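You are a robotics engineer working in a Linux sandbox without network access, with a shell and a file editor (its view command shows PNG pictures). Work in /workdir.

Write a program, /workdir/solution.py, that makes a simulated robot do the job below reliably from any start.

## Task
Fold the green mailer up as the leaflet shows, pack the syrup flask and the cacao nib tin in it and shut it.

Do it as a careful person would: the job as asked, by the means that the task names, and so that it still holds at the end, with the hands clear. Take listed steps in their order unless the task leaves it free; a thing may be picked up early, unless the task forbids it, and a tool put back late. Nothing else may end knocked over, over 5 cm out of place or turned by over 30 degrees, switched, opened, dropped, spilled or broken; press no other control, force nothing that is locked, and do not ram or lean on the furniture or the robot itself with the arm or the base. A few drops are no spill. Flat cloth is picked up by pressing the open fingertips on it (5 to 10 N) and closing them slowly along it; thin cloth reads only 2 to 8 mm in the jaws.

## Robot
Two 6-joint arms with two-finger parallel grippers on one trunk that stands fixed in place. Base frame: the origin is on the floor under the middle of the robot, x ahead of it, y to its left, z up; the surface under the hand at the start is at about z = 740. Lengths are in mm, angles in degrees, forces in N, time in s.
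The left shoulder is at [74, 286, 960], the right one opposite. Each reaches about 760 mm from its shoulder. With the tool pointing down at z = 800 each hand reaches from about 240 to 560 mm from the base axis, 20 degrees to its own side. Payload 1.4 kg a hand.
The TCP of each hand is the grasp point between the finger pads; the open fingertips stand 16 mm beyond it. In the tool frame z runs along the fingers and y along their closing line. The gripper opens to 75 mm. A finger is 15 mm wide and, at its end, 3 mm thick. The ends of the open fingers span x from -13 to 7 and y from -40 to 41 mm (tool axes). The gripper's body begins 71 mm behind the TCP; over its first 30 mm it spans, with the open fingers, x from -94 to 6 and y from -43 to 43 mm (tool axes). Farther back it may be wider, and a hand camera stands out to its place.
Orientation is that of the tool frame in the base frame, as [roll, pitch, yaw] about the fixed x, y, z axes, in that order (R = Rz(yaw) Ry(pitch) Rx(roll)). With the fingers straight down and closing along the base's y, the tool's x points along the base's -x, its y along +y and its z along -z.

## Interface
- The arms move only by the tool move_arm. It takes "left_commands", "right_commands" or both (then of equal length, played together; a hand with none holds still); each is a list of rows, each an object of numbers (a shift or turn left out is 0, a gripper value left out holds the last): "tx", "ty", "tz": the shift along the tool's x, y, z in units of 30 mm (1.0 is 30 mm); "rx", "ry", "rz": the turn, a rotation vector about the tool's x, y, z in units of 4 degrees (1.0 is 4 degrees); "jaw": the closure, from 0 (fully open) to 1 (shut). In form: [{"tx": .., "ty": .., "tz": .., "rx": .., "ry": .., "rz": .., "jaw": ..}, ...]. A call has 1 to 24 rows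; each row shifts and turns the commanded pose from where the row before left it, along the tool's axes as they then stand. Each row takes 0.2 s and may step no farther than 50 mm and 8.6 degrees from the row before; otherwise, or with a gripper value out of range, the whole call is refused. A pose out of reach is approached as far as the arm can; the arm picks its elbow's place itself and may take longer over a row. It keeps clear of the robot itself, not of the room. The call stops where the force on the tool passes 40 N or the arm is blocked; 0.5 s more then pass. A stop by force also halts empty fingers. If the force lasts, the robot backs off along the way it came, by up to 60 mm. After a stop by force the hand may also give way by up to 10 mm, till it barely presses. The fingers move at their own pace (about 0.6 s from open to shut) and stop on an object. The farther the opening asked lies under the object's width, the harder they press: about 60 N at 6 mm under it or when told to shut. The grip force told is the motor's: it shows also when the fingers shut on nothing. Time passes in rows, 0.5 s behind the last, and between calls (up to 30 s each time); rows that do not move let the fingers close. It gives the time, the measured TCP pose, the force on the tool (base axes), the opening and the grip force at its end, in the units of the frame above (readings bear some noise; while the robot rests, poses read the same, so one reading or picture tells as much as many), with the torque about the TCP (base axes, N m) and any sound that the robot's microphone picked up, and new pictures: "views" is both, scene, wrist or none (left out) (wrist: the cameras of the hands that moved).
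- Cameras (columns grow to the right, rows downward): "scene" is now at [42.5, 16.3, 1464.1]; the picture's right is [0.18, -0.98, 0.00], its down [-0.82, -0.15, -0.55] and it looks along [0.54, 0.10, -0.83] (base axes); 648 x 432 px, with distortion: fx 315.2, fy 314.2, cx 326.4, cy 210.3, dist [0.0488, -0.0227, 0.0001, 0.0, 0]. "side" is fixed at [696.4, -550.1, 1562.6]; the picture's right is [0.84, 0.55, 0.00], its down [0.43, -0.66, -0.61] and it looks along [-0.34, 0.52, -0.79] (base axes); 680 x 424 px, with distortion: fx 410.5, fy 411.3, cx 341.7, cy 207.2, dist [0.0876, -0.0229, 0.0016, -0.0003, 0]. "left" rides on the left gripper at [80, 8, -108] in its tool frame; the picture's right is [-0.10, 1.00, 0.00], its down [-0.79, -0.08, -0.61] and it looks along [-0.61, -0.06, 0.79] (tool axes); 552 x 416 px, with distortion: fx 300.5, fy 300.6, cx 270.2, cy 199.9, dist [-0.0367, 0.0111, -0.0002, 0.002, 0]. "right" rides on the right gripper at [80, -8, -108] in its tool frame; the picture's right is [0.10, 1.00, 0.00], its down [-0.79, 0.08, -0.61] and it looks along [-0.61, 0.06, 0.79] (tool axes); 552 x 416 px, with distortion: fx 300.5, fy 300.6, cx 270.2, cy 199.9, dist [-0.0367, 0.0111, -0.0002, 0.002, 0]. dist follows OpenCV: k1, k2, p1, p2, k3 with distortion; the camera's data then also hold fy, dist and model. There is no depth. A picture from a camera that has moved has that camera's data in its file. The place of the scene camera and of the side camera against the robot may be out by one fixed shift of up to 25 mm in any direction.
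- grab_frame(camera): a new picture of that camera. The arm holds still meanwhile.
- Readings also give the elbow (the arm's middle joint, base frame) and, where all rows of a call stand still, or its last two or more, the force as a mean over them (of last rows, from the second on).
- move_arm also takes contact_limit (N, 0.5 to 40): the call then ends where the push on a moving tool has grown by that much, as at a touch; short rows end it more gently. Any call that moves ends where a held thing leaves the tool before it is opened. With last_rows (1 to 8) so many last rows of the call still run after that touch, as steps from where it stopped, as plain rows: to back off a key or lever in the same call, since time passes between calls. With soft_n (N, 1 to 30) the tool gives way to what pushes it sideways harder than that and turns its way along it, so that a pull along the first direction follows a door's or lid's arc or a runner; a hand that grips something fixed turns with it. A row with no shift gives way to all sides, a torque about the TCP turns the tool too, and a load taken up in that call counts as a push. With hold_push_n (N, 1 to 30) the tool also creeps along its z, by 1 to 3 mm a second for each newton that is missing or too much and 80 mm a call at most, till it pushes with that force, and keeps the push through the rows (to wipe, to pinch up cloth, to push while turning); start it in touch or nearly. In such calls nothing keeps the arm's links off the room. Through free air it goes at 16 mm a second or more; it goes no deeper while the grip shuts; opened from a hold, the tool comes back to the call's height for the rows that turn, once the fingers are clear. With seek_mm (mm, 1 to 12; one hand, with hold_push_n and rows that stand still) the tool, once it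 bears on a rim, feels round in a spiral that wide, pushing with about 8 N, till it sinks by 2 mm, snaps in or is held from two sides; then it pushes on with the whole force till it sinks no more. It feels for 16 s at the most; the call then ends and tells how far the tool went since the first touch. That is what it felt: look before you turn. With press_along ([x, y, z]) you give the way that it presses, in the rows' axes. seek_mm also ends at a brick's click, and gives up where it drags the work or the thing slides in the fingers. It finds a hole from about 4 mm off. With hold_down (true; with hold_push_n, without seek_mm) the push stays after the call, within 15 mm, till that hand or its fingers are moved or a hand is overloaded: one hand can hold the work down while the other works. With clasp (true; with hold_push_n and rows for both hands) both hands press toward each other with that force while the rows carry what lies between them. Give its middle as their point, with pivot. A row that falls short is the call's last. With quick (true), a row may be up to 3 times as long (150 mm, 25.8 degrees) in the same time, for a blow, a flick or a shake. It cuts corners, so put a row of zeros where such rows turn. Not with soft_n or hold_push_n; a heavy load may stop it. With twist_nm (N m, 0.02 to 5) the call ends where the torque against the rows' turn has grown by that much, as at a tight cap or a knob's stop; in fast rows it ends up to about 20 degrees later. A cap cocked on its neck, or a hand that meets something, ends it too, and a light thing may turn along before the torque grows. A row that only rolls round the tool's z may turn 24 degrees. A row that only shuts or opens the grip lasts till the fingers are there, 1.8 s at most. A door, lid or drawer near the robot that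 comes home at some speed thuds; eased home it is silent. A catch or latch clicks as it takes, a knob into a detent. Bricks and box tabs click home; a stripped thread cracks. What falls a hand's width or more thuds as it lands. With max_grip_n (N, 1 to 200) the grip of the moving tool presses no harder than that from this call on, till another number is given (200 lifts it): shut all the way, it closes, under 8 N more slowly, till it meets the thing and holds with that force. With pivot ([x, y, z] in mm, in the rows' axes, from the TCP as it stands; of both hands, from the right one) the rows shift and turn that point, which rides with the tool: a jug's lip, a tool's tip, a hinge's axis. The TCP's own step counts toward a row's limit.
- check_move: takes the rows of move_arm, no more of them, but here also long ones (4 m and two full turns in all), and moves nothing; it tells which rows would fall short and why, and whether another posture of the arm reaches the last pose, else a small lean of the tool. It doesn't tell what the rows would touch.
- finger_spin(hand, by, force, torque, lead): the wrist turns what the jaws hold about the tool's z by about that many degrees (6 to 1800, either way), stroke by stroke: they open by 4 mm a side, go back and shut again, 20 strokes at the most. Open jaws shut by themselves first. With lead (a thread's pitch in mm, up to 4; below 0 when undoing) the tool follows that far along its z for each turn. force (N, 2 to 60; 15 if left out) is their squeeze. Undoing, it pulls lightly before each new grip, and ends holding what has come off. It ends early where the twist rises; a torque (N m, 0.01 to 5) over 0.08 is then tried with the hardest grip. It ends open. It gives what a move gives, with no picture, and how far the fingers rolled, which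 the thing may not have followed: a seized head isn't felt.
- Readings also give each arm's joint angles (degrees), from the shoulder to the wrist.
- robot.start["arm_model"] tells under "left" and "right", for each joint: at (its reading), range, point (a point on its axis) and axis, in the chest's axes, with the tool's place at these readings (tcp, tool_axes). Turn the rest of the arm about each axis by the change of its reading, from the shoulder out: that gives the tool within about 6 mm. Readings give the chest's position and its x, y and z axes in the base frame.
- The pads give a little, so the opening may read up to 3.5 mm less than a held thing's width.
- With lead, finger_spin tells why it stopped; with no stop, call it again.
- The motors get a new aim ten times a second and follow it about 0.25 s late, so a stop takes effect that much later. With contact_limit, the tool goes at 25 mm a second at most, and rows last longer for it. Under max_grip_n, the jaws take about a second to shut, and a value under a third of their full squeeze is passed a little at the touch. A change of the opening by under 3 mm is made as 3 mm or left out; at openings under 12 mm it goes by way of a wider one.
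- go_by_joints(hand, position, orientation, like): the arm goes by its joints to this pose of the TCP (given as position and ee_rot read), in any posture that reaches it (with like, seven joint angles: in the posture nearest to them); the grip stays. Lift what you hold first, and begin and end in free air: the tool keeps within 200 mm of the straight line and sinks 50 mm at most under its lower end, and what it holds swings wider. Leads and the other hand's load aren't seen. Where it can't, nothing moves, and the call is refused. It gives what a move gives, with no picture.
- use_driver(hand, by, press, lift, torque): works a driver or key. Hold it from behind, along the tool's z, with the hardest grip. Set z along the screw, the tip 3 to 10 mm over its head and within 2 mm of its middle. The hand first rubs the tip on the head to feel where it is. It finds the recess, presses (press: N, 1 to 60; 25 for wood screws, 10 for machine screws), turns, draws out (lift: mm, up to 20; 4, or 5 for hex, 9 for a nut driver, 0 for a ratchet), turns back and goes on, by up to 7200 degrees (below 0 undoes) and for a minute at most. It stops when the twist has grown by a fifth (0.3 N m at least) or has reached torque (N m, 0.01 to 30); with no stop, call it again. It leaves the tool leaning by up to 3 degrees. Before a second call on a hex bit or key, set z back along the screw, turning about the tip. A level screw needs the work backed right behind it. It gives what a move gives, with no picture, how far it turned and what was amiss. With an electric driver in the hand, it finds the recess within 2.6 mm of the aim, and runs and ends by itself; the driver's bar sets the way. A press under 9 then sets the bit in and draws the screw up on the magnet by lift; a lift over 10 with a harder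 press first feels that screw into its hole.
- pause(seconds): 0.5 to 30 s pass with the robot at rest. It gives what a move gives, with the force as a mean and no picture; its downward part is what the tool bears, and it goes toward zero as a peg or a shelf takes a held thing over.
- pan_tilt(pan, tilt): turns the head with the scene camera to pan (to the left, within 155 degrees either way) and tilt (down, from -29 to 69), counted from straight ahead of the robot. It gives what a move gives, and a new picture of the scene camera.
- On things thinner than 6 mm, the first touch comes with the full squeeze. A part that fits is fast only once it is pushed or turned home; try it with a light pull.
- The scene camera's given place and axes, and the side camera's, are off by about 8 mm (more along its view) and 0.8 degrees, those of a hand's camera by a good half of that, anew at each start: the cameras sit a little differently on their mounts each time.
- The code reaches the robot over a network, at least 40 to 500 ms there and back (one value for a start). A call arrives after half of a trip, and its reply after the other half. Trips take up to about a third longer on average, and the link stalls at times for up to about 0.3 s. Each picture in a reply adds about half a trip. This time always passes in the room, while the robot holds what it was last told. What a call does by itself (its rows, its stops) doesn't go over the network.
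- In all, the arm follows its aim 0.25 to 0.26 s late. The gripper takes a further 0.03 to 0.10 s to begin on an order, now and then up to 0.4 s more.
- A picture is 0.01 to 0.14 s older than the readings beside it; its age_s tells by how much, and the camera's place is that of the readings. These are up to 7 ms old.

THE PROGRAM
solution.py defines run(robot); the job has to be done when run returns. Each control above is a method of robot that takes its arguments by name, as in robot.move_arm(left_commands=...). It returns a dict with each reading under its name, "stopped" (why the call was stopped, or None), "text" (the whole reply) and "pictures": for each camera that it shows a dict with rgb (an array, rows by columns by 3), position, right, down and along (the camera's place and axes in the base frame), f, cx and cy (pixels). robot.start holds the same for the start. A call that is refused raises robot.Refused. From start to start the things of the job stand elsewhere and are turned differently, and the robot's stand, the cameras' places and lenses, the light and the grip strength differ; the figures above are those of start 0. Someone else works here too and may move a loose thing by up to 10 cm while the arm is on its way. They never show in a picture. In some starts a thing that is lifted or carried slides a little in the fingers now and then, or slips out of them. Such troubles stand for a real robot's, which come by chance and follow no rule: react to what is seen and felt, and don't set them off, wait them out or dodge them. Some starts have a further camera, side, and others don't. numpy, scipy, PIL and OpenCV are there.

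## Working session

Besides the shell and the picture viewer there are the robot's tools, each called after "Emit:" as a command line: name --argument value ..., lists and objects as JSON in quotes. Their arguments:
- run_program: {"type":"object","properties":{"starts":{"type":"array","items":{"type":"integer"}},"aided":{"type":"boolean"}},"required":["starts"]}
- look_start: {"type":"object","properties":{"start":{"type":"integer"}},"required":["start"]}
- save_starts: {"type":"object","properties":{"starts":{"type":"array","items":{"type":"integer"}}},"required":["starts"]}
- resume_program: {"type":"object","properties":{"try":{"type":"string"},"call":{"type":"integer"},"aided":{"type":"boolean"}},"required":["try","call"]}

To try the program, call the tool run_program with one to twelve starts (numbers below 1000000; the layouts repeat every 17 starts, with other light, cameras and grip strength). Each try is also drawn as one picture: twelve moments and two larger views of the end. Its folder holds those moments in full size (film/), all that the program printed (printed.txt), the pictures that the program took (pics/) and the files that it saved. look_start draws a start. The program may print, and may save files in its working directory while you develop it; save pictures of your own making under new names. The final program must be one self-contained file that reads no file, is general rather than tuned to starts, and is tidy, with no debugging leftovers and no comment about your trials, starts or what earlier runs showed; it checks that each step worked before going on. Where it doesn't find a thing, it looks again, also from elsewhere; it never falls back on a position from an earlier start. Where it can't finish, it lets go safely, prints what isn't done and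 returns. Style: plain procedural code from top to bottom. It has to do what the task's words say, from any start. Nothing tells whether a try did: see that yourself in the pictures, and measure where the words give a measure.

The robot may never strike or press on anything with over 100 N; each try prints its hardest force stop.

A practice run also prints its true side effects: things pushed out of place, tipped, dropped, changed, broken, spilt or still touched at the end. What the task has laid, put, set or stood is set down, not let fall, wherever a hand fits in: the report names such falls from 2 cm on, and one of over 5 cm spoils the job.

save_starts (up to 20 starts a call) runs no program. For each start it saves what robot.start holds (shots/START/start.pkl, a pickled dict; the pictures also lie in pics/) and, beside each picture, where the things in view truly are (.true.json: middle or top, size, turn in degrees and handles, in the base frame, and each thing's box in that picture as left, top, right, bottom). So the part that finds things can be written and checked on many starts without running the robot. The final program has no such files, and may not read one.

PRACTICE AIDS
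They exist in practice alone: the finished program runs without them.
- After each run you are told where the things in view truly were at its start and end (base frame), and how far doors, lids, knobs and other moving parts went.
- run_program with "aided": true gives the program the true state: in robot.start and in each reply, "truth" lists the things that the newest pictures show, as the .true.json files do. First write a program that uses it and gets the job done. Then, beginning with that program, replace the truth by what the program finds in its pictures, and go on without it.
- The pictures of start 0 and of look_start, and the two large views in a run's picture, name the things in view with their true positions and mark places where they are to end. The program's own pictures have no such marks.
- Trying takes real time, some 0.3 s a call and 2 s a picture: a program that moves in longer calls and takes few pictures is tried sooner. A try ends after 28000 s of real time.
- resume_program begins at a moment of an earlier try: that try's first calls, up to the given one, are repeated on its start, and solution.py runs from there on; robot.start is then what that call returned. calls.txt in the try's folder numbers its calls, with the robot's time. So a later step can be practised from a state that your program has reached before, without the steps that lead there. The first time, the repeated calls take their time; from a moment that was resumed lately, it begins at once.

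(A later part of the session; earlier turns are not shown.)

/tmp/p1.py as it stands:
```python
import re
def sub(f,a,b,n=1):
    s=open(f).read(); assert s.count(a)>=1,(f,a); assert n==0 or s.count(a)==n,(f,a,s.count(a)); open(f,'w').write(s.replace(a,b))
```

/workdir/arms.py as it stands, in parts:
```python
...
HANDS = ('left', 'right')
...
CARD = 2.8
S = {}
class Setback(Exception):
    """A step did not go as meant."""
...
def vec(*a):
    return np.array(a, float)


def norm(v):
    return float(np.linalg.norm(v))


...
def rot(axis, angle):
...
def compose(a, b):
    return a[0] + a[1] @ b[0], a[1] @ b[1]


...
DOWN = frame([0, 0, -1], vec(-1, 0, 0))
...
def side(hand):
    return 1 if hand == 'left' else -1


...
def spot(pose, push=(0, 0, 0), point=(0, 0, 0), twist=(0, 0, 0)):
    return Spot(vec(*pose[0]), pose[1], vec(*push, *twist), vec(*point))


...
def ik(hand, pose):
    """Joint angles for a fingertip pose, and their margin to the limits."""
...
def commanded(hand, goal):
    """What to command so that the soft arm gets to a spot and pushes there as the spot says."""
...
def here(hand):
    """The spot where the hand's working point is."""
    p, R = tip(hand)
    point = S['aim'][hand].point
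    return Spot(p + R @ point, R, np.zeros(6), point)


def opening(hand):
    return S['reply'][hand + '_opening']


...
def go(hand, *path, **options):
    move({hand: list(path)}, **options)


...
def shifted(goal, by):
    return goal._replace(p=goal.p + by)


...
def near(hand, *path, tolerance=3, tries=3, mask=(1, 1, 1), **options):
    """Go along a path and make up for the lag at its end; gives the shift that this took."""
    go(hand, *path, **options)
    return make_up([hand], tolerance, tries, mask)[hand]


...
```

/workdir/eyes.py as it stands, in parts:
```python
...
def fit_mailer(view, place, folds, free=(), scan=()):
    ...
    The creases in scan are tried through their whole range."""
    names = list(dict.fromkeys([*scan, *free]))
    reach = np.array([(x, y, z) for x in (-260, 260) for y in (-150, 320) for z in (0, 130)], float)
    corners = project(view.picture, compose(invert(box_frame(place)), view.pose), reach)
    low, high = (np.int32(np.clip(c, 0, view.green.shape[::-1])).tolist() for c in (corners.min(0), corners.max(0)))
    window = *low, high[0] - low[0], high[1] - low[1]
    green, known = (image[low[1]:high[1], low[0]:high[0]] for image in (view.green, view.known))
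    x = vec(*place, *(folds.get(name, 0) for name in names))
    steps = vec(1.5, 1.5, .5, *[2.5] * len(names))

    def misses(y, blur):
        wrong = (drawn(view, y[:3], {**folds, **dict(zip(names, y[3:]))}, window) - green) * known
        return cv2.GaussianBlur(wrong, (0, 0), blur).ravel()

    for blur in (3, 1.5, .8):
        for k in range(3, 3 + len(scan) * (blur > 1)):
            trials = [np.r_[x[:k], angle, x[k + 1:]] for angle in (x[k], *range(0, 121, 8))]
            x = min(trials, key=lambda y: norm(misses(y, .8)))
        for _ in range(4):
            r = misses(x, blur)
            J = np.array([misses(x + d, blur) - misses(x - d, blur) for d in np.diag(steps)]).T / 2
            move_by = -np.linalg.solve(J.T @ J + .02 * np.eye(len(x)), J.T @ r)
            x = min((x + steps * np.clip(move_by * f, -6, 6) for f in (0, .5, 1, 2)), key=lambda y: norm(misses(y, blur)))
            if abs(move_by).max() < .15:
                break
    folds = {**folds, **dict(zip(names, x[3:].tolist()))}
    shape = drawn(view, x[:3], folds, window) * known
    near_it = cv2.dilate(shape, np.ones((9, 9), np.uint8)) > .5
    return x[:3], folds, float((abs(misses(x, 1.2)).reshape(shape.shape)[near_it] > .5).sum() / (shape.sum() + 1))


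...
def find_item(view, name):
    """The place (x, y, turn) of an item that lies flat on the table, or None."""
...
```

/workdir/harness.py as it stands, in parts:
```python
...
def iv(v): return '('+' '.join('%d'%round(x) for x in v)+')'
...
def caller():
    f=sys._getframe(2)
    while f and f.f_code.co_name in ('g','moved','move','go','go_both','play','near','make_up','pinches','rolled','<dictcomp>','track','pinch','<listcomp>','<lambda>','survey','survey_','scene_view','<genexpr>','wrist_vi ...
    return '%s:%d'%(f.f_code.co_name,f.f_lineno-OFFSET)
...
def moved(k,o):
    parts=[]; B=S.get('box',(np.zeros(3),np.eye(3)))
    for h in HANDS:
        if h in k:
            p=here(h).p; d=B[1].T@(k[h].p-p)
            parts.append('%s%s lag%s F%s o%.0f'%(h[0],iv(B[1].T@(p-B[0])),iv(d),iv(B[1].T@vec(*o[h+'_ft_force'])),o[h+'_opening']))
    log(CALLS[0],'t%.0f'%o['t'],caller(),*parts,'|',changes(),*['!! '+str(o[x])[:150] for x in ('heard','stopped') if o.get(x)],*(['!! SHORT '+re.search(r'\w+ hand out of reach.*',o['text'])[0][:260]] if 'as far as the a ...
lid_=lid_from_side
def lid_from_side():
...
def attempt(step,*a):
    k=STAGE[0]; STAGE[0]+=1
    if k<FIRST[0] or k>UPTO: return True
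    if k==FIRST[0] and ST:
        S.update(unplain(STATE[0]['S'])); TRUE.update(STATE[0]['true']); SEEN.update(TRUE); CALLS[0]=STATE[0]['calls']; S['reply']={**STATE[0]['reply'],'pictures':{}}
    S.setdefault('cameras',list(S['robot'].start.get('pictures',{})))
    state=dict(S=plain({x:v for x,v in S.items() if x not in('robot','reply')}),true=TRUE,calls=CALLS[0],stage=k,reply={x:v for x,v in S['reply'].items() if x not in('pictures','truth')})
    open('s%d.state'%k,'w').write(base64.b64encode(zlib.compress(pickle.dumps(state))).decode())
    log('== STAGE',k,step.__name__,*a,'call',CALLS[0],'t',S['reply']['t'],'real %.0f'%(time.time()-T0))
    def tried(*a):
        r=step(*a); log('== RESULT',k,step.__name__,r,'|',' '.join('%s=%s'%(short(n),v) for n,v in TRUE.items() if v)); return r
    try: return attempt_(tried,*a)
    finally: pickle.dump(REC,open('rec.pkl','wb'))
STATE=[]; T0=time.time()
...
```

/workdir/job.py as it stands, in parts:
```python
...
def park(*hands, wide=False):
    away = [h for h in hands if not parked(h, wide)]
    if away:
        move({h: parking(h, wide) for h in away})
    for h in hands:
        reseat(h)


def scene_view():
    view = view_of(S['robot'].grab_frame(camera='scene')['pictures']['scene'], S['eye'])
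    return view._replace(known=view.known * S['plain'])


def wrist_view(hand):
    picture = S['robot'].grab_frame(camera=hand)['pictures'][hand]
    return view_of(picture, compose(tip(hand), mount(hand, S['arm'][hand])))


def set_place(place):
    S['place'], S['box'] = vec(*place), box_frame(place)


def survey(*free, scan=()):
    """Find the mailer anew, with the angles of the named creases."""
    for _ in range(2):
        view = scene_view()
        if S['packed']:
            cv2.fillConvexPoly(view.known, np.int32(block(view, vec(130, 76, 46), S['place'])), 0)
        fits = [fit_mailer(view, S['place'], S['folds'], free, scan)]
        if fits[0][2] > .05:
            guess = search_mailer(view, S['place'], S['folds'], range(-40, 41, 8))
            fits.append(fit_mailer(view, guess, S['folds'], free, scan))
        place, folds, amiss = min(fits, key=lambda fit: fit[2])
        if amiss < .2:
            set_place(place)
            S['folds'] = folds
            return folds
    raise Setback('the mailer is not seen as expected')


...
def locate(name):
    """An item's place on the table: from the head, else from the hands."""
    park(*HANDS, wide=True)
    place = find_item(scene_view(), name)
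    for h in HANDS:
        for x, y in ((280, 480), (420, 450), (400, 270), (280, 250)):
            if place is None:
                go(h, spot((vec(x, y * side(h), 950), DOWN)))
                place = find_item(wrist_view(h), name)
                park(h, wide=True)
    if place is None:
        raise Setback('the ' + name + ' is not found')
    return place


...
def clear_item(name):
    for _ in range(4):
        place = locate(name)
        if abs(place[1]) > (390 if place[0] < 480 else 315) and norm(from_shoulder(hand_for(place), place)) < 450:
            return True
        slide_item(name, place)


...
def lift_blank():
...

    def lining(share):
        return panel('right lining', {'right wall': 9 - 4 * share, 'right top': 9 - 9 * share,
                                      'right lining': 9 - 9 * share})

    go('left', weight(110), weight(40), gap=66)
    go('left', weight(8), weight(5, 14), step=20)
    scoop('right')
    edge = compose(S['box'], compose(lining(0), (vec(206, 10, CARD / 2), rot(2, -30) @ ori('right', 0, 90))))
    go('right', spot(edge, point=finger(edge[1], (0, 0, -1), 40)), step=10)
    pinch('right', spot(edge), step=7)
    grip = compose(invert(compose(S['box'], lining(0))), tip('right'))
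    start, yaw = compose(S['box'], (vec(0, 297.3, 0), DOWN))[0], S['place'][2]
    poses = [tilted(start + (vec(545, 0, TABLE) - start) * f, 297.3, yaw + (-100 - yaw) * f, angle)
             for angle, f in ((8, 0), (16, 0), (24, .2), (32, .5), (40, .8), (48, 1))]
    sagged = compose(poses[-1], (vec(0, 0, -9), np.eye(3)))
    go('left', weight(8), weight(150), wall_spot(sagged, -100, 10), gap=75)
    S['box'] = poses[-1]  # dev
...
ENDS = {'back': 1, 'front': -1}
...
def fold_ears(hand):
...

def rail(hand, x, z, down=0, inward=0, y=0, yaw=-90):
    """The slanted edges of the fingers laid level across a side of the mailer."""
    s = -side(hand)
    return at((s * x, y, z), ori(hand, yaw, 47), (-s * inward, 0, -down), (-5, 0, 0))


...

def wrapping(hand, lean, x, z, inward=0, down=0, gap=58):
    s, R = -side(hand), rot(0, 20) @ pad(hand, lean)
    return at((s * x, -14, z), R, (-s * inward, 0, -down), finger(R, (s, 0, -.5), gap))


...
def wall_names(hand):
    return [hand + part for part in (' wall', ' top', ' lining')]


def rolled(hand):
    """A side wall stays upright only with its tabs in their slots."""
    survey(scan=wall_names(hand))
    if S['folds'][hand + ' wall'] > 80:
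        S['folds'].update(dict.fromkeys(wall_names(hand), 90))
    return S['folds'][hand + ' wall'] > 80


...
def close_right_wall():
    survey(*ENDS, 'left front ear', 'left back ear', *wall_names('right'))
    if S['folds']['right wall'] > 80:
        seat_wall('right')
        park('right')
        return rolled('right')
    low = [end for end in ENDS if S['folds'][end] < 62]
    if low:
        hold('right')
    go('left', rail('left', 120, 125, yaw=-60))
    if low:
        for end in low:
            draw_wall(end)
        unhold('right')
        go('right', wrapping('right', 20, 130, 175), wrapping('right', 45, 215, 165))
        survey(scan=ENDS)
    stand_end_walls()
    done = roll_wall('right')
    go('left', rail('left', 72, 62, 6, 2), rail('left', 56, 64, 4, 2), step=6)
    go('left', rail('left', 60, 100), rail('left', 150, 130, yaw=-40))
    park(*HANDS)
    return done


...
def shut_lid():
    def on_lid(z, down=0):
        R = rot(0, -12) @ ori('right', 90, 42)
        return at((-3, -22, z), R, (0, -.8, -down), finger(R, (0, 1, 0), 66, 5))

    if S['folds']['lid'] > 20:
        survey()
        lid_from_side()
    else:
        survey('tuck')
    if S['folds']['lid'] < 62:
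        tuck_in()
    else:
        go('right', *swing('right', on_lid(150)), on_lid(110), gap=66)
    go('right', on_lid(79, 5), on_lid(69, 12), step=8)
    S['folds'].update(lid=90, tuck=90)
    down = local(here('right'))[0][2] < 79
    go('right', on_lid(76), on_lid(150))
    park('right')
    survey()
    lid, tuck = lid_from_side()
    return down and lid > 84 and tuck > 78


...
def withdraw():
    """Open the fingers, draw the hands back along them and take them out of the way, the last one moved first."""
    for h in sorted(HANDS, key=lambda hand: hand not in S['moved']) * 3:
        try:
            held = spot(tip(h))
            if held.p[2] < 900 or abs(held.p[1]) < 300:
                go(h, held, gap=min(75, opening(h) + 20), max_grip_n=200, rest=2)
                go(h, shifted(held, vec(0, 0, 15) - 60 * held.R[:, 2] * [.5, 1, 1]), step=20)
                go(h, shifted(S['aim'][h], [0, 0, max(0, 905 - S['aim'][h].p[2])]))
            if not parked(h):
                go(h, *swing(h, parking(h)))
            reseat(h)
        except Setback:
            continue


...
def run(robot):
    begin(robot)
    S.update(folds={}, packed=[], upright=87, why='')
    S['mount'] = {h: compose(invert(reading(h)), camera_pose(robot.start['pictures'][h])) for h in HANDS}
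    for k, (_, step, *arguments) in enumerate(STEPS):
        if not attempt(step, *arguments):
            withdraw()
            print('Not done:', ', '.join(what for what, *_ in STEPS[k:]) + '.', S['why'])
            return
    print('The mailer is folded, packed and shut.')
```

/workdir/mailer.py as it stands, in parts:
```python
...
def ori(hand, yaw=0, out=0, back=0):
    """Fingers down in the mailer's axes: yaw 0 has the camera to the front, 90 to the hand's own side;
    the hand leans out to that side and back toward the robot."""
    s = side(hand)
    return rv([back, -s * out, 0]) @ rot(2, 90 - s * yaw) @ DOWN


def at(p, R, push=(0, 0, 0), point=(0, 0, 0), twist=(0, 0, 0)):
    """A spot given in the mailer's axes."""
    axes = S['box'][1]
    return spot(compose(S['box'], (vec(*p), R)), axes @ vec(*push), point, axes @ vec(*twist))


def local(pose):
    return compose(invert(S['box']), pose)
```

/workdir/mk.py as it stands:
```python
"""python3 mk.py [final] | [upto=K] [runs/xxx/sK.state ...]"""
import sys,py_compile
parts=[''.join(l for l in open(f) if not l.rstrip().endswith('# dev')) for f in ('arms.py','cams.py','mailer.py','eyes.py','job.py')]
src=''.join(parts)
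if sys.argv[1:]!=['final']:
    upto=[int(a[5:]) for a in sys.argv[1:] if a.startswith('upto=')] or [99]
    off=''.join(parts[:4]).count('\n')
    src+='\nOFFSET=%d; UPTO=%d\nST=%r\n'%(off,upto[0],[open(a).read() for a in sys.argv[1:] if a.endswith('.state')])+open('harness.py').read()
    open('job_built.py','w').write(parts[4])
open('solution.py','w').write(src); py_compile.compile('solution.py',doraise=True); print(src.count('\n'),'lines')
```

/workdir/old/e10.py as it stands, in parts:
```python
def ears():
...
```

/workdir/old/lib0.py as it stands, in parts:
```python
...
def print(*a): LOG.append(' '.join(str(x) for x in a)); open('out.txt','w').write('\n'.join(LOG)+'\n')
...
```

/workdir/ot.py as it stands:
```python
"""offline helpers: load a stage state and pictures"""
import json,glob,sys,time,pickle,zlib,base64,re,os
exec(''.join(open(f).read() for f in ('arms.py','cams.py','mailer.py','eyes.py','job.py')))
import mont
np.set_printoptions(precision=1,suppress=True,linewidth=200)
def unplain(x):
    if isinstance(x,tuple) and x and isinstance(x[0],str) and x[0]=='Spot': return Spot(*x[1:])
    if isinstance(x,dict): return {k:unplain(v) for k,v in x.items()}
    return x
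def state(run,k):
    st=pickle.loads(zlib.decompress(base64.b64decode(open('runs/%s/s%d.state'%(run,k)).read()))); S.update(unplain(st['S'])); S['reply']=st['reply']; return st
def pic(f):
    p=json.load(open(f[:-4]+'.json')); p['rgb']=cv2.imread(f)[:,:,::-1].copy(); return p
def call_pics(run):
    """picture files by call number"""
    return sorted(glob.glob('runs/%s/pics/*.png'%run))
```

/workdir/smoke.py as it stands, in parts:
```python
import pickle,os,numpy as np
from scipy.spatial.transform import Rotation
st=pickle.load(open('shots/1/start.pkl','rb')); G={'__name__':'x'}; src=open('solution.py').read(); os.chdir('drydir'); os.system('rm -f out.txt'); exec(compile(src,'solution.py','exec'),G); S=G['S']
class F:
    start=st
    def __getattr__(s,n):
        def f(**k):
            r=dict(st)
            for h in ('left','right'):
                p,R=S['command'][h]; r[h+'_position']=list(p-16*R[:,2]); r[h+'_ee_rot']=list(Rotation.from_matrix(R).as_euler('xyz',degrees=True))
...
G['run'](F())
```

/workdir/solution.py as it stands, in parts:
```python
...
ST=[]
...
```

```bash
cd /workdir && cat dry.py | head -90
```

```text
"""python3 dry.py layout [first:last step] [frames]: run the program against a kinematic stand-in and report clearances"""
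import sys,os,numpy as np,cv2,pickle,inspect
import model
from model import *
from mont import mont
np.set_printoptions(precision=0,suppress=True,linewidth=200)
lay=int(sys.argv[1]); first,lastk=[int(a) for a in (sys.argv[2] if len(sys.argv)>2 else '0:99').split(':')]
want=[int(a) for a in sys.argv[3].split(',')] if len(sys.argv)>3 and sys.argv[3] else []
FAR=int(os.environ.get("FAR",600)); ALL=os.environ.get('ALL')
G={'__name__':'dry'}; src=''.join(open(f).read() for f in ('arms.py','cams.py','mailer.py','eyes.py','job.py')); st0=pickle.load(open('shots/%d/start.pkl'%lay,'rb'))
import truth as TR
T={t['name']:t for t in TR.truth(lay)} if isinstance(TR.truth(lay),list) else TR.truth(lay)
W={n:vec(*T[n]['centre'][:2],T[n]['yaw']) for n in ('green mailer','syrup flask','cacao nib tin')}
exec(compile(src,'solution.py','exec'),G); SS=G['S']
pend={}; gaps={h:75 for h in HANDS}; now={}; frames=[]; N=[0]; last=[None]; grip=[2]
rf=G['play']
def play(spots,*a): pend.update(spots); return rf(spots,*a)
G['play']=play
def survey(*a,**k):
    G['set_place'](SS['place'])
    for n in (*a,*k.get('scan',())): SS['folds'].setdefault(n,0)
    if inspect.stack()[1].function=='stand_end_walls': SS['folds'].update(front=SS['folds']['front']+2.5,back=SS['folds']['back']+3.5)
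    return SS['folds']
def calibrate(*a): SS['place']=W['green mailer'].copy()
class V:
    green=np.zeros((432,648),np.float32)
G.update(survey=survey,fit_mailer=lambda v,p,f,**k:(p,f,0),calibrate=calibrate,find_blank=lambda:(st0['pictures']['scene'],W['green mailer'].copy()),fit_flat=lambda *a:dict(pose=(np.zeros(3),np.eye(3))),
  fingertips=lambda *a:[],view_of=lambda *a:V,drawn=lambda *a:V.green,scene_view=lambda:V,wrist_view=lambda h:V,find_item=lambda v,n:W[n].copy(),in_mailer=lambda n:n in SS['packed'])
d0=G['drag']
def drag(ways,pull):
    d0(ways,pull)
    if len(ways)==2:
        a,b=ways['left'][-1],ways['right'][-1]; SS['place']=vec(*(a+b)[:2]/2,np.degrees(np.arctan2((b-a)[1],(b-a)[0])))
    else:
        w=list(ways.values())[0]
        for n in G['ITEMS']:
            if norm(W[n][:2]-w[0][:2])<5: W[n][:2]=w[-1][:2]
G['drag']=drag
class Fake:
    start=st0; t=0; Refused=KeyboardInterrupt
    def reply(s):
        r=dict(st0,stopped=None,text='',t=round(s.t,1)); r['heard']='click' if 'seat_wall' in [f.function for f in inspect.stack()] else None
        for h in now:
            p,R=G['commanded'](h,now[h]._replace(push=np.zeros(6))); r[h+'_position']=list(p-16*R[:,2]); r[h+'_ee_rot']=list(Rotation.from_matrix(R).as_euler('xyz',degrees=True)); r[h+'_opening']=gaps[h]
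            SS['command_dry']=1
        return r
    def pause(s,**k): s.t+=k['seconds']; return s.reply()
    def __getattr__(s,n): return lambda **k: s.reply()
    def move_arm(s,**k):
        hs=[h for h in HANDS if h+'_commands' in k]; n=len(k[hs[0]+'_commands']); s.t+=.2*n+.8; N[0]+=1
        st=[f for f in inspect.stack() if f.filename=='solution.py' and f.function not in('move','play','go','go_both','near','make_up','pinches','track','pinch','run','attempt','<listcomp>')]
        fn=st[0].function; off=len(''.join(open(f).read() for f in ('arms.py','cams.py','mailer.py','eyes.py')).split('\n'))-1
        for h in HANDS: now.setdefault(h,SS['aim'][h])
        for h in hs:
            for r in k[h+'_commands']:
                assert np.hypot(np.hypot(r['tx'],r['ty']),r['tz'])*30<=50 and np.hypot(np.hypot(r['rx'],r['ry']),r['rz'])*4<=8.6,(fn,r)
        w={}; B=SS['box'] if 'box' in SS and fn!='measure_arms' else box_frame(W['green mailer']); A1=SS.get('folds',{})
        state=repr((B,A1)); still=state==last[0]; last[0]=state
        def note(key,v):
            if key not in w or v[0]<w[key][0]: w[key]=v
        items={n[:5]:cuboid(*[(-v/2,v/2) for v in G['ITEMS'][n][:2]],(0,22))@rot(2,W[n][2]).T+[*W[n][:2],740] for n in G['ITEMS'] if n not in SS['packed']}
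        for i in sorted(set(range(n-1,-1,-1 if n<8 else -2))):
            for h in hs:
                now[h]=pend[h][i]; r=k[h+'_commands'][i]
                if 'jaw' in r: gaps[h]=max(75*(1-r['jaw']),52 if fn=='pick' else 8 if fn in('wrap','sink_tabs') else 2)
            act={h:arm_parts(h,(now[h].p-now[h].R@now[h].point,now[h].R),gaps[h]) for h in HANDS}
            cp={h:G['commanded'](h,now[h]) for h in HANDS}; com={h:arm_parts(h,cp[h],gaps[h]) for h in HANDS}
            box=box_parts(A1,B)
            note('hands',clearance(act['left'],act['right'],40)+(i,)); note('cmd',clearance(com['left'],com['right'],30)+(i,))
            for h in hs:
                q,m=ik(h,cp[h]); note('ik',(round(m),h[0],np.int32(q),i))
                note('plate',clearance({k:v for k,v in com[h].items() if k not in('upper',)},{'':PLATE},40)+(h[0],i))
                big={k:v for k,v in act[h].items() if not k.endswith('.0')}
                note('table',min((round(v[:,2].min()-740,1),k,h[0],i) for k,v in big.items()))
                if fn not in('pick','pack'): note('item',clearance(big,items,25)+(h[0],i))
            for h in HANDS:
                big={k:v for k,v in act[h].items() if not k.endswith('.0')}
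                if i==n-1 or still: note('box'+h[0],clearance(big,box,15)+(i,))
        note("far",(-round(max(v[:,0].max() for v in box.values()))*(fn.startswith("fold_") or fn.startswith("crease")),)); note('boxitem',clearance(box,items,25)); note('boxplate',clearance(box,{'':PLATE},25))
        lim=dict(hands=25,cmd=15,ik=10,plate=15,table=5,boxl=4,boxr=4,far=-FAR,item=15,boxitem=15,boxplate=20)
        o=['| %s %s'%(k,' '.join(str(x) for x in v)) for k,v in w.items() if v[0]<lim[k]]
        if o or ALL: print(N[0],'t%.0f'%s.t,fn,st[0].lineno-off,''.join(h[0] for h in hs),n,*o)
        if N[0] in want:
            g=[(act['left'],(200,140,90)),(act['right'],(90,140,220)),(box,(90,190,90)),(items,(60,60,160)),({'':PLATE},(120,120,120))]; L=B[0]+[0,0,70]; zoom=float(os.environ.get('Z',750))
            for e in ((-700,0,330),(-80,-750,200),(-60,0,900)):
                im=render(g[:4] if e[0]<-500 else g,L+e,L,(440,360),zoom); cv2.putText(im,str(N[0]),(4,16),0,.6,(0,0,0)); frames.append(im)
        return s.reply()
at0=G['attempt']; K=[0]
PRE={3:((350,0,-90),{}),4:((368,5,-90),dict(front=71,back=56))}
PRE[5]=PRE[4]
```

```bash
cd /workdir && python3 - <<'E'
import re,glob,numpy as np
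for f in sorted(glob.glob('runs/04[6-8]*/out.txt')):
    last={}; o=[]
    for l in open(f):
        if l.startswith('=='): continue
        for k,v in re.findall(r'\b(syrup|cacao|box)=\(([-\d ]+)\)',l):
            v=np.array(v.split(),float)
            w=l.split()
            fn=w[2] if 'SURVEY' not in l else 'S:'+w[2]
            if k in last and np.hypot(*(v-last[k])[:2])>18 and not re.match('drag|lift_blank|fold_back|fold_front|pack|crease_tuck|crease_wings',fn): o.append('%s %s %s d%.0f'%(w[0],fn,k,np.hypot(*(v-last[k])[:2])))
            last[k]=v
    print(f[5:-8],o)
E
```

```text
046_start0 []
046_start1 ['199 hold:323 box d42', '215 withdraw:729 box d32']
046_start10 []
046_start11 []
046_start13 ['64 withdraw:730 box d22', '65 withdraw:727 box d29', '66 withdraw:729 box d59', '67 withdraw:730 box d29', '125 withdraw:730 box d23', '126 withdraw:727 box d31', '127 withdraw:729 box d57', '128 withdraw:730 box d33']
046_start2 []
046_start3 ['64 withdraw:730 box d26', '65 withdraw:727 box d31', '244 withdraw:729 box d21', '253 withdraw:729 box d33']
046_start4 []
046_start5 ['270 close_end_walls:428 box d18']
046_start6 []
046_start7 []
046_start8 []
047_start1 []
047_start10 []
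047_start13 ['204 sink_tabs:494 box d18', '205 sink_tabs:495 box d57', '207 seat_wall:503 box d95']
047_start2 []
047_start5 []
047_start6 []
048_start102 ['154 withdraw:814 box d26', '180 withdraw:814 box d23']
048_start105 []
048_start106 []
048_start109 []
048_start110 []
048_start111 []
048_start113 []
048_start114 []
```

```bash
cd /workdir && cp arms.py cams.py mailer.py eyes.py job.py harness.py bak/ && cat > /tmp/e1.py <<'E'
exec(open('/tmp/p1.py').read())
s=open('job.py').read()
a=s.index("def rail(hand"); b=s.index("def wrapping(hand")
new='''def rail(hand, x, z, down=0, inward=0, y=0, yaw=-90, roll=0):
    """The slanted edges of the fingers laid level across a side of the mailer."""
    s = -side(hand)
    return at((s * x, y, z), rot(0, roll) @ ori(hand, yaw, 47), (-s * inward, 0, -down), (-5, 0, 0))


def lift_rails():
    x, y, z = local(here('left'))[0]
    go('left', rail('left', -x, z + 3, 2, y=y), step=6)
    go('left', rail('left', -x, 100, y=y), rail('left', 120, 125, yaw=-60), step=20)


def stand_end_walls():
    """Both left fingers press on the tops of the left ears and close till both end walls are nearly upright:
    any farther, and a lining lands on them; less far, and it lands on the ears. The lower finger raises its wall
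    the more, so a roll of the hand evens them out."""
    go('left', rail('left', 120, 125, yaw=-60), rail('left', 72, 98, y=S['rail']), gap=75)
    bias = near('left', rail('left', 72, 82, y=S['rail']), tolerance=1.5, tries=2, mask=(0, 1, 0))
    go('left', *(shifted(rail('left', 72, z, down, y=S['rail']), bias) for z, down in ((74, 0), (68, 8))), step=6)
    S['folds'].update(front=82, back=80)
    gap, y, rise = 46, S['rail'] - 4, 0
    for _ in range(7):
        z, down = np.interp(gap, [19, 50], [58, 66]), np.interp(gap, [19, 50], [17, 12])
        goal = rail('left', 72, z, down, 1.5, y - .8 * rise, roll=np.clip(-57 * rise / (gap + 6), -12, 12))
        go('left', shifted(goal, bias), step=1.5, gap=gap, gradual=True, rest=1)
        folds = survey(scan=ENDS)
        back, front = (folds[end] - S['upright'] for end in ENDS)
        if max(abs(back), abs(front)) < 1.8 or back < -18 or front < -13:
            break
        gap = np.clip(gap + max(-13, .95 * (front + back)), 16, 50)
        rise = np.clip(rise + .6 * (front - back), -7, 7)
    if max(abs(back), abs(front)) > 2.7:
        lift_rails()
        S['rail'] = np.clip(S['rail'] + np.clip(.5 * (front - back), -4, 4), -3, 11)
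        raise Setback('the end walls do not stand upright')


'''
open('job.py','w').write(s[:a]+new+s[b:])
sub('job.py',"S.update(folds={}, packed=[], upright=87, why='')","S.update(folds={}, packed=[], upright=86.7, rail=4, why='')")
sub('job.py',"""    go('left', rail('left', 120, 125, yaw=-60))
    if low:
        for end in low:""","""        go('left', rail('left', 120, 125, yaw=-60))
        for end in low:""")
sub('job.py',"""    survey(*ENDS, 'left front ear', 'left back ear', *wall_names('right'))
""","""    survey('left front ear', 'left back ear', scan=[*ENDS, *wall_names('right')])
""")
sub('job.py',"return down and lid > 84 and tuck > 78","return down and lid > 84 and tuck > 50")
sub('job.py',"""    edge = compose(S['box'], compose(lining(0), (vec(206, 10, CARD / 2), rot(2, -30) @ ori('right', 0, 90))))
""","""    aslant = rot(2, max(-30, -115 - S['place'][2])) @ ori('right', 0, 90)
    edge = compose(S['box'], compose(lining(0), (vec(206, 10, CARD / 2), aslant)))
""")
sub('job.py',"""    for _ in range(4):
        park(*HANDS)
        survey()
        if (abs(S['place'] - goal) < leeway).all():
""","""    for k in range(4):
        park(*HANDS)
        survey()
        if (abs(S['place'] - goal) < leeway).all() and (k or not S['why']):
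""")
sub('job.py',"""    for _ in range(4):
        try:
            if step(*arguments):
                return True
        except Setback as setback:""","""    S['why'] = ''
    for _ in range(4):
        try:
            if step(*arguments):
                return True
            S['why'] = 'its check failed'
        except Setback as setback:""")
sub('harness.py',"""            parts.append('%s%s lag%s F%s o%.0f'%(h[0],iv(B[1].T@(p-B[0])),iv(d),iv(B[1].T@vec(*o[h+'_ft_force'])),o[h+'_opening']))
""","""            parts.append('%s%s lag%s F%s o%.0f'%(h[0],iv(B[1].T@(p-B[0])),iv(d),iv(B[1].T@vec(*o[h+'_ft_force'])),o[h+'_opening']))
            if 'stand_end' in caller(): parts.append('roll %.1f/%.1f'%tuple(np.degrees(np.arcsin((B[1].T@R)[2,1]*np.sign((B[1].T@R)[1,1]))) for R in (here(h).R,k[h].R)))
""")
sub('harness.py',"""S['reply']={**STATE[0]['reply'],'pictures':{}}
""","""S['reply']={**STATE[0]['reply'],'pictures':{}}; S.update(upright=FRESH['upright'])
""")
sub('harness.py',"""    if k==FIRST[0] and ST:
""","""    if k==FIRST[0] and ST:
        FRESH=dict(S)
""")
E
python3 /tmp/e1.py && python3 mk.py && grep -n "def close_right_wall" -A26 job.py && cat > /tmp/t1.py <<'E'
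exec(open('ot.py').read())
state('048_start105',8)
for pl in ((371,5,-89),(355,-15,-95),(385,20,-85)):
  set_place(pl)
  for yaw in (-90,-85):
    print(pl,yaw,[ (r,int(ik('left',commanded('left',rail('left',72,58,17,1.5,r*.5,yaw,r)))[0][5]),int(ik('left',commanded('left',rail('left',72,58,17,1.5,r*.5,yaw,r)))[1])) for r in (-12,-6,0,6,12)])
E
python3 /tmp/t1.py
```

```text
1698 lines
572:def close_right_wall():
573-    survey('left front ear', 'left back ear', scan=[*ENDS, *wall_names('right')])
574-    if S['folds']['right wall'] > 80:
575-        seat_wall('right')
576-        park('right')
577-        return rolled('right')
578-    low = [end for end in ENDS if S['folds'][end] < 62]
579-    if low:
580-        hold('right')
581-        go('left', rail('left', 120, 125, yaw=-60))
582-        for end in low:
583-            draw_wall(end)
584-        unhold('right')
585-        go('right', wrapping('right', 20, 130, 175), wrapping('right', 45, 215, 165))
586-        survey(scan=ENDS)
587-    stand_end_walls()
588-    done = roll_wall('right')
589-    go('left', rail('left', 72, 62, 6, 2), rail('left', 56, 64, 4, 2), step=6)
590-    go('left', rail('left', 60, 100), rail('left', 150, 130, yaw=-40))
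591-    park(*HANDS)
592-    return done
593-
594-
595-def close_left_wall():
596-    survey(*ENDS, 'left front ear', 'left back ear', scan=wall_names('left'))
597-    if S['folds']['left wall'] > 80:
598-        seat_wall('left')
(371, 5, -89) -90 [(-12, 110, 7), (-6, 110, 7), (0, 109, 8), (6, 109, 8), (12, 108, 9)]
(371, 5, -89) -85 [(-12, 105, 12), (-6, 104, 13), (0, 104, 13), (6, 103, 14), (12, 103, 14)]
(355, -15, -95) -90 [(-12, 106, 11), (-6, 106, 11), (0, 106, 11), (6, 105, 12), (12, 105, 12)]
(355, -15, -95) -85 [(-12, 101, 16), (-6, 101, 16), (0, 100, 17), (6, 100, 17), (12, 99, 18)]
(385, 20, -85) -90 [(-12, 112, 5), (-6, 112, 5), (0, 112, 5), (6, 111, 6), (12, 110, 7)]
(385, 20, -85) -85 [(-12, 107, 10), (-6, 106, 11), (0, 106, 11), (6, 106, 11), (12, 105, 12)]
```

```bash
cd /workdir && cat > /tmp/e2.py <<'E'
exec(open('/tmp/p1.py').read())
sub('eyes.py',"""    steps = vec(1.5, 1.5, .5, *[2.5] * len(names))
""","""    steps = vec(1.5, 1.5, .5, *[2.5] * len(names))
    most = vec(*[np.inf] * 3, *(94 if name in ('front', 'back') else 140 for name in names))
""")
sub('eyes.py',"""for angle in (x[k], *range(0, 121, 8))]""","""for angle in (x[k], *np.arange(0, min(most[k], 121), 8))]""")
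sub('eyes.py',"""            x = min((x + steps * np.clip(move_by * f, -6, 6) for f in (0, .5, 1, 2)), key=lambda y: norm(misses(y, blur)))
""","""            trials = [np.minimum(x + steps * np.clip(move_by * f, -6, 6), most) for f in (0, .5, 1, 2)]
            x = min(trials, key=lambda y: norm(misses(y, blur)))
""")
sub('job.py',"""                go(h, held, gap=min(75, opening(h) + 20), max_grip_n=200, rest=2)
""","""                grips = opening(h) > .8 and S['reply'][h + '_grasp_force'] > 4
                go(h, held, gap=min(75, opening(h) + 20) if grips else None, max_grip_n=200, rest=2)
""")
sub('job.py',"""        return rolled('right')
    low = [end""","""        return rolled('right')
    if min(S['folds'][f'left {end} ear'] for end in ENDS) < 66:
        fold_ears('left')
    low = [end""")
sub('job.py','''def survey(*free, scan=()):
    """Find the mailer anew, with the angles of the named creases."""
    for _ in range(2):
        view = scene_view()
''','''def view_from(hand, x, y):
    go(hand, spot((vec(x, y * side(hand), 950), DOWN)))
    view = wrist_view(hand)
    park(hand, wide=True)
    return view


def survey(*free, scan=()):
    """Find the mailer anew, with the angles of the named creases: from the head, else from a free hand."""
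    for hand in [None, None] + list(HANDS) * all(map(parked, HANDS)):
        view = view_from(hand, 280, 110) if hand else scene_view()
''')
sub('job.py',"""                go(h, spot((vec(x, y * side(h), 950), DOWN)))
                place = find_item(wrist_view(h), name)
                park(h, wide=True)
""","""                place = find_item(view_from(h, x, y), name)
""")
E
python3 /tmp/e2.py && python3 mk.py && python3 smoke.py 2>&1 | tail -3; python3 dry.py 4 3:3 | cut -c1-200 | head -20;  python3 dry.py 4 8:8 | cut -c1-200 | head -40
```

```text
1708 lines
Not done: finding the mailer, making room round the flask, making room round the tin, raising the front and back wall, setting the mailer straight, folding the left ears in, folding the right ears in, creasing the right wall, rolling the right wall over, rolling the left wall over, packing the flask, packing the tin, folding the wings, folding the tuck flap, shutting the lid. its check failed
18 t44 lift_blank 259 r 12 | boxr -1.2 f-1.2 right_lining 11
19 t46 lift_blank 262 l 6 | boxl -3.4 body front 5 | boxr -1.2 f-1.2 right_lining 0
20 t48 lift_blank 263 l 7 | boxl -7.2 f+1.3 front 0 | boxr -1.2 f-1.2 right_lining 0
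21 t49 lift_blank 268 r 3 | boxl -3.4 body front 0
22 t54 lift_blank 269 r 17 | boxl -3.4 body front 0
23 t57 fold_back_wall 289 l 13 | boxl -0.4 f+1.1 front 12
24 t61 fold_back_wall 291 l 15 | boxl -0.4 f-1.1 front 14 | far -605
25 t64 fold_back_wall 292 l 14 | boxl -0.4 f+1.1 front 13 | boxplate 6.2 left_lining 
26 t66 fold_back_wall 293 l 2 | boxl 3.6 f+1.1 front 0 | boxplate 6.2 left_lining 
27 t68 fold_front_wall 309 l 10 | boxl 3.6 f+1.1 front 1 | boxplate 6.2 left_lining 
28 t70 fold_front_wall 310 l 4 | boxl -0.4 f+1.1 front 0 | boxplate 6.2 left_lining 
29 t73 fold_front_wall 312 l 10 | plate 3.3 cam  l 3 | boxl -0.4 f-1.2 front 9 | far -613
30 t75 fold_front_wall 315 l 7 | boxl -0.4 f-1.1 front 6 | far -613
31 t79 fold_front_wall 316 l 15 | boxl -0.4 f+1.2 front 14
== 3 raise_end_walls True t85 calls 34 [368.   5. -90.]
The mailer is folded, packed and shut.
5 t13 draw_wall 442 l 6 | boxl -0.9 f-1.1 left_back_ear 5
6 t15 draw_wall 444 l 6 | boxl 1.7 f-1.1 left_back_ear 5
8 t19 draw_wall 441 l 3 | ik 8 l [ 13  19 136   8  44 109] 2
9 t20 draw_wall 442 l 5 | ik 8 l [ 13  20 136   6  44 109] 0 | boxl -0.7 f+1.1 left_front_ear 4
10 t22 draw_wall 444 l 4 | ik 9 l [ 13  28 136   2  49 108] 0 | boxl 1.7 f+1.1 left_front_ear 3
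16 t34 stand_end_walls 467 l 6 | boxl -1.2 f+1.1 left_front_ear 5
17 t36 stand_end_walls 473 l 5 | boxl -0.1 f-1.1 left_back_ear 4
18 t37 stand_end_walls 473 l 2 | boxl -0.1 f-1.1 left_back_ear 1
19 t39 roll_wall 566 r 6 | boxl 0.4 f-1.1 left_back_ear 5
20 t42 wrap 511 r 10 | boxl 0.4 f-1.1 left_back_ear 9
21 t44 wrap 513 r 3 | boxl 0.4 f-1.1 left_back_ear 2
22 t46 wrap 515 r 8 | boxl 0.4 f-1.1 left_back_ear 7 | boxr 3.6 f-1.1 right_wall 7
23 t48 wrap 520 r 8 | boxl 0.4 f-1.1 left_back_ear 7 | boxr 1.4 f-1.3 right_wall 7
24 t49 wrap 521 r 1 | boxl 0.4 f-1.1 left_back_ear 0 | boxr 1.4 f-1.3 right_wall 0
25 t51 wrap 524 r 6 | boxl 0.4 f-1.1 left_back_ear 5 | boxr -1.9 f+1.2 right_lining 5
26 t54 sink_tabs 541 r 7 | plate 10.9 cam  r 6 | boxl 0.4 f-1.1 left_back_ear 0 | boxr -1.9 f+1.2 right_lining 0
27 t55 sink_tabs 543 r 5 | plate 10.9 cam  r 0 | boxl 0.4 f-1.1 left_back_ear 0 | boxr -1.9 f+1.2 right_lining 0
28 t57 sink_tabs 543 r 5 | plate 10.9 cam  r 0 | boxl 0.4 f-1.1 left_back_ear 0 | boxr -1.9 f+1.2 right_lining 0
29 t59 sink_tabs 543 r 5 | plate 10.9 cam  r 0 | boxl 0.4 f-1.1 left_back_ear 0 | boxr -1.9 f+1.2 right_lining 0
30 t61 sink_tabs 544 r 5 | boxl 0.4 f-1.1 left_back_ear 0
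31 t64 sink_tabs 545 r 11 | boxl 0.4 f-1.1 left_back_ear 0
32 t67 seat_wall 553 r 10 | boxl 0.4 f-1.1 left_back_ear 1
33 t70 seat_wall 554 r 14 | boxl 0.4 f-1.1 left_back_ear 1 | boxr 0.3 f-1.1 right_top 13
34 t74 seat_wall 555 r 15 | boxl 0.4 f-1.1 left_back_ear 0 | boxr 1.1 f-1.1 right_top 0
35 t76 close_right_wall 596 l 6 | ik 6 l [ 15  33 127   4  47 111] 5 | boxl -2.0 f-1.1 left_back_ear 3
36 t79 close_right_wall 597 l 10 | ik 7 l [ 14  25 126  11  44 110] 1
== 8 close_right_wall True t81 calls 37 [368.   0. -90.]
The mailer is folded, packed and shut.
```

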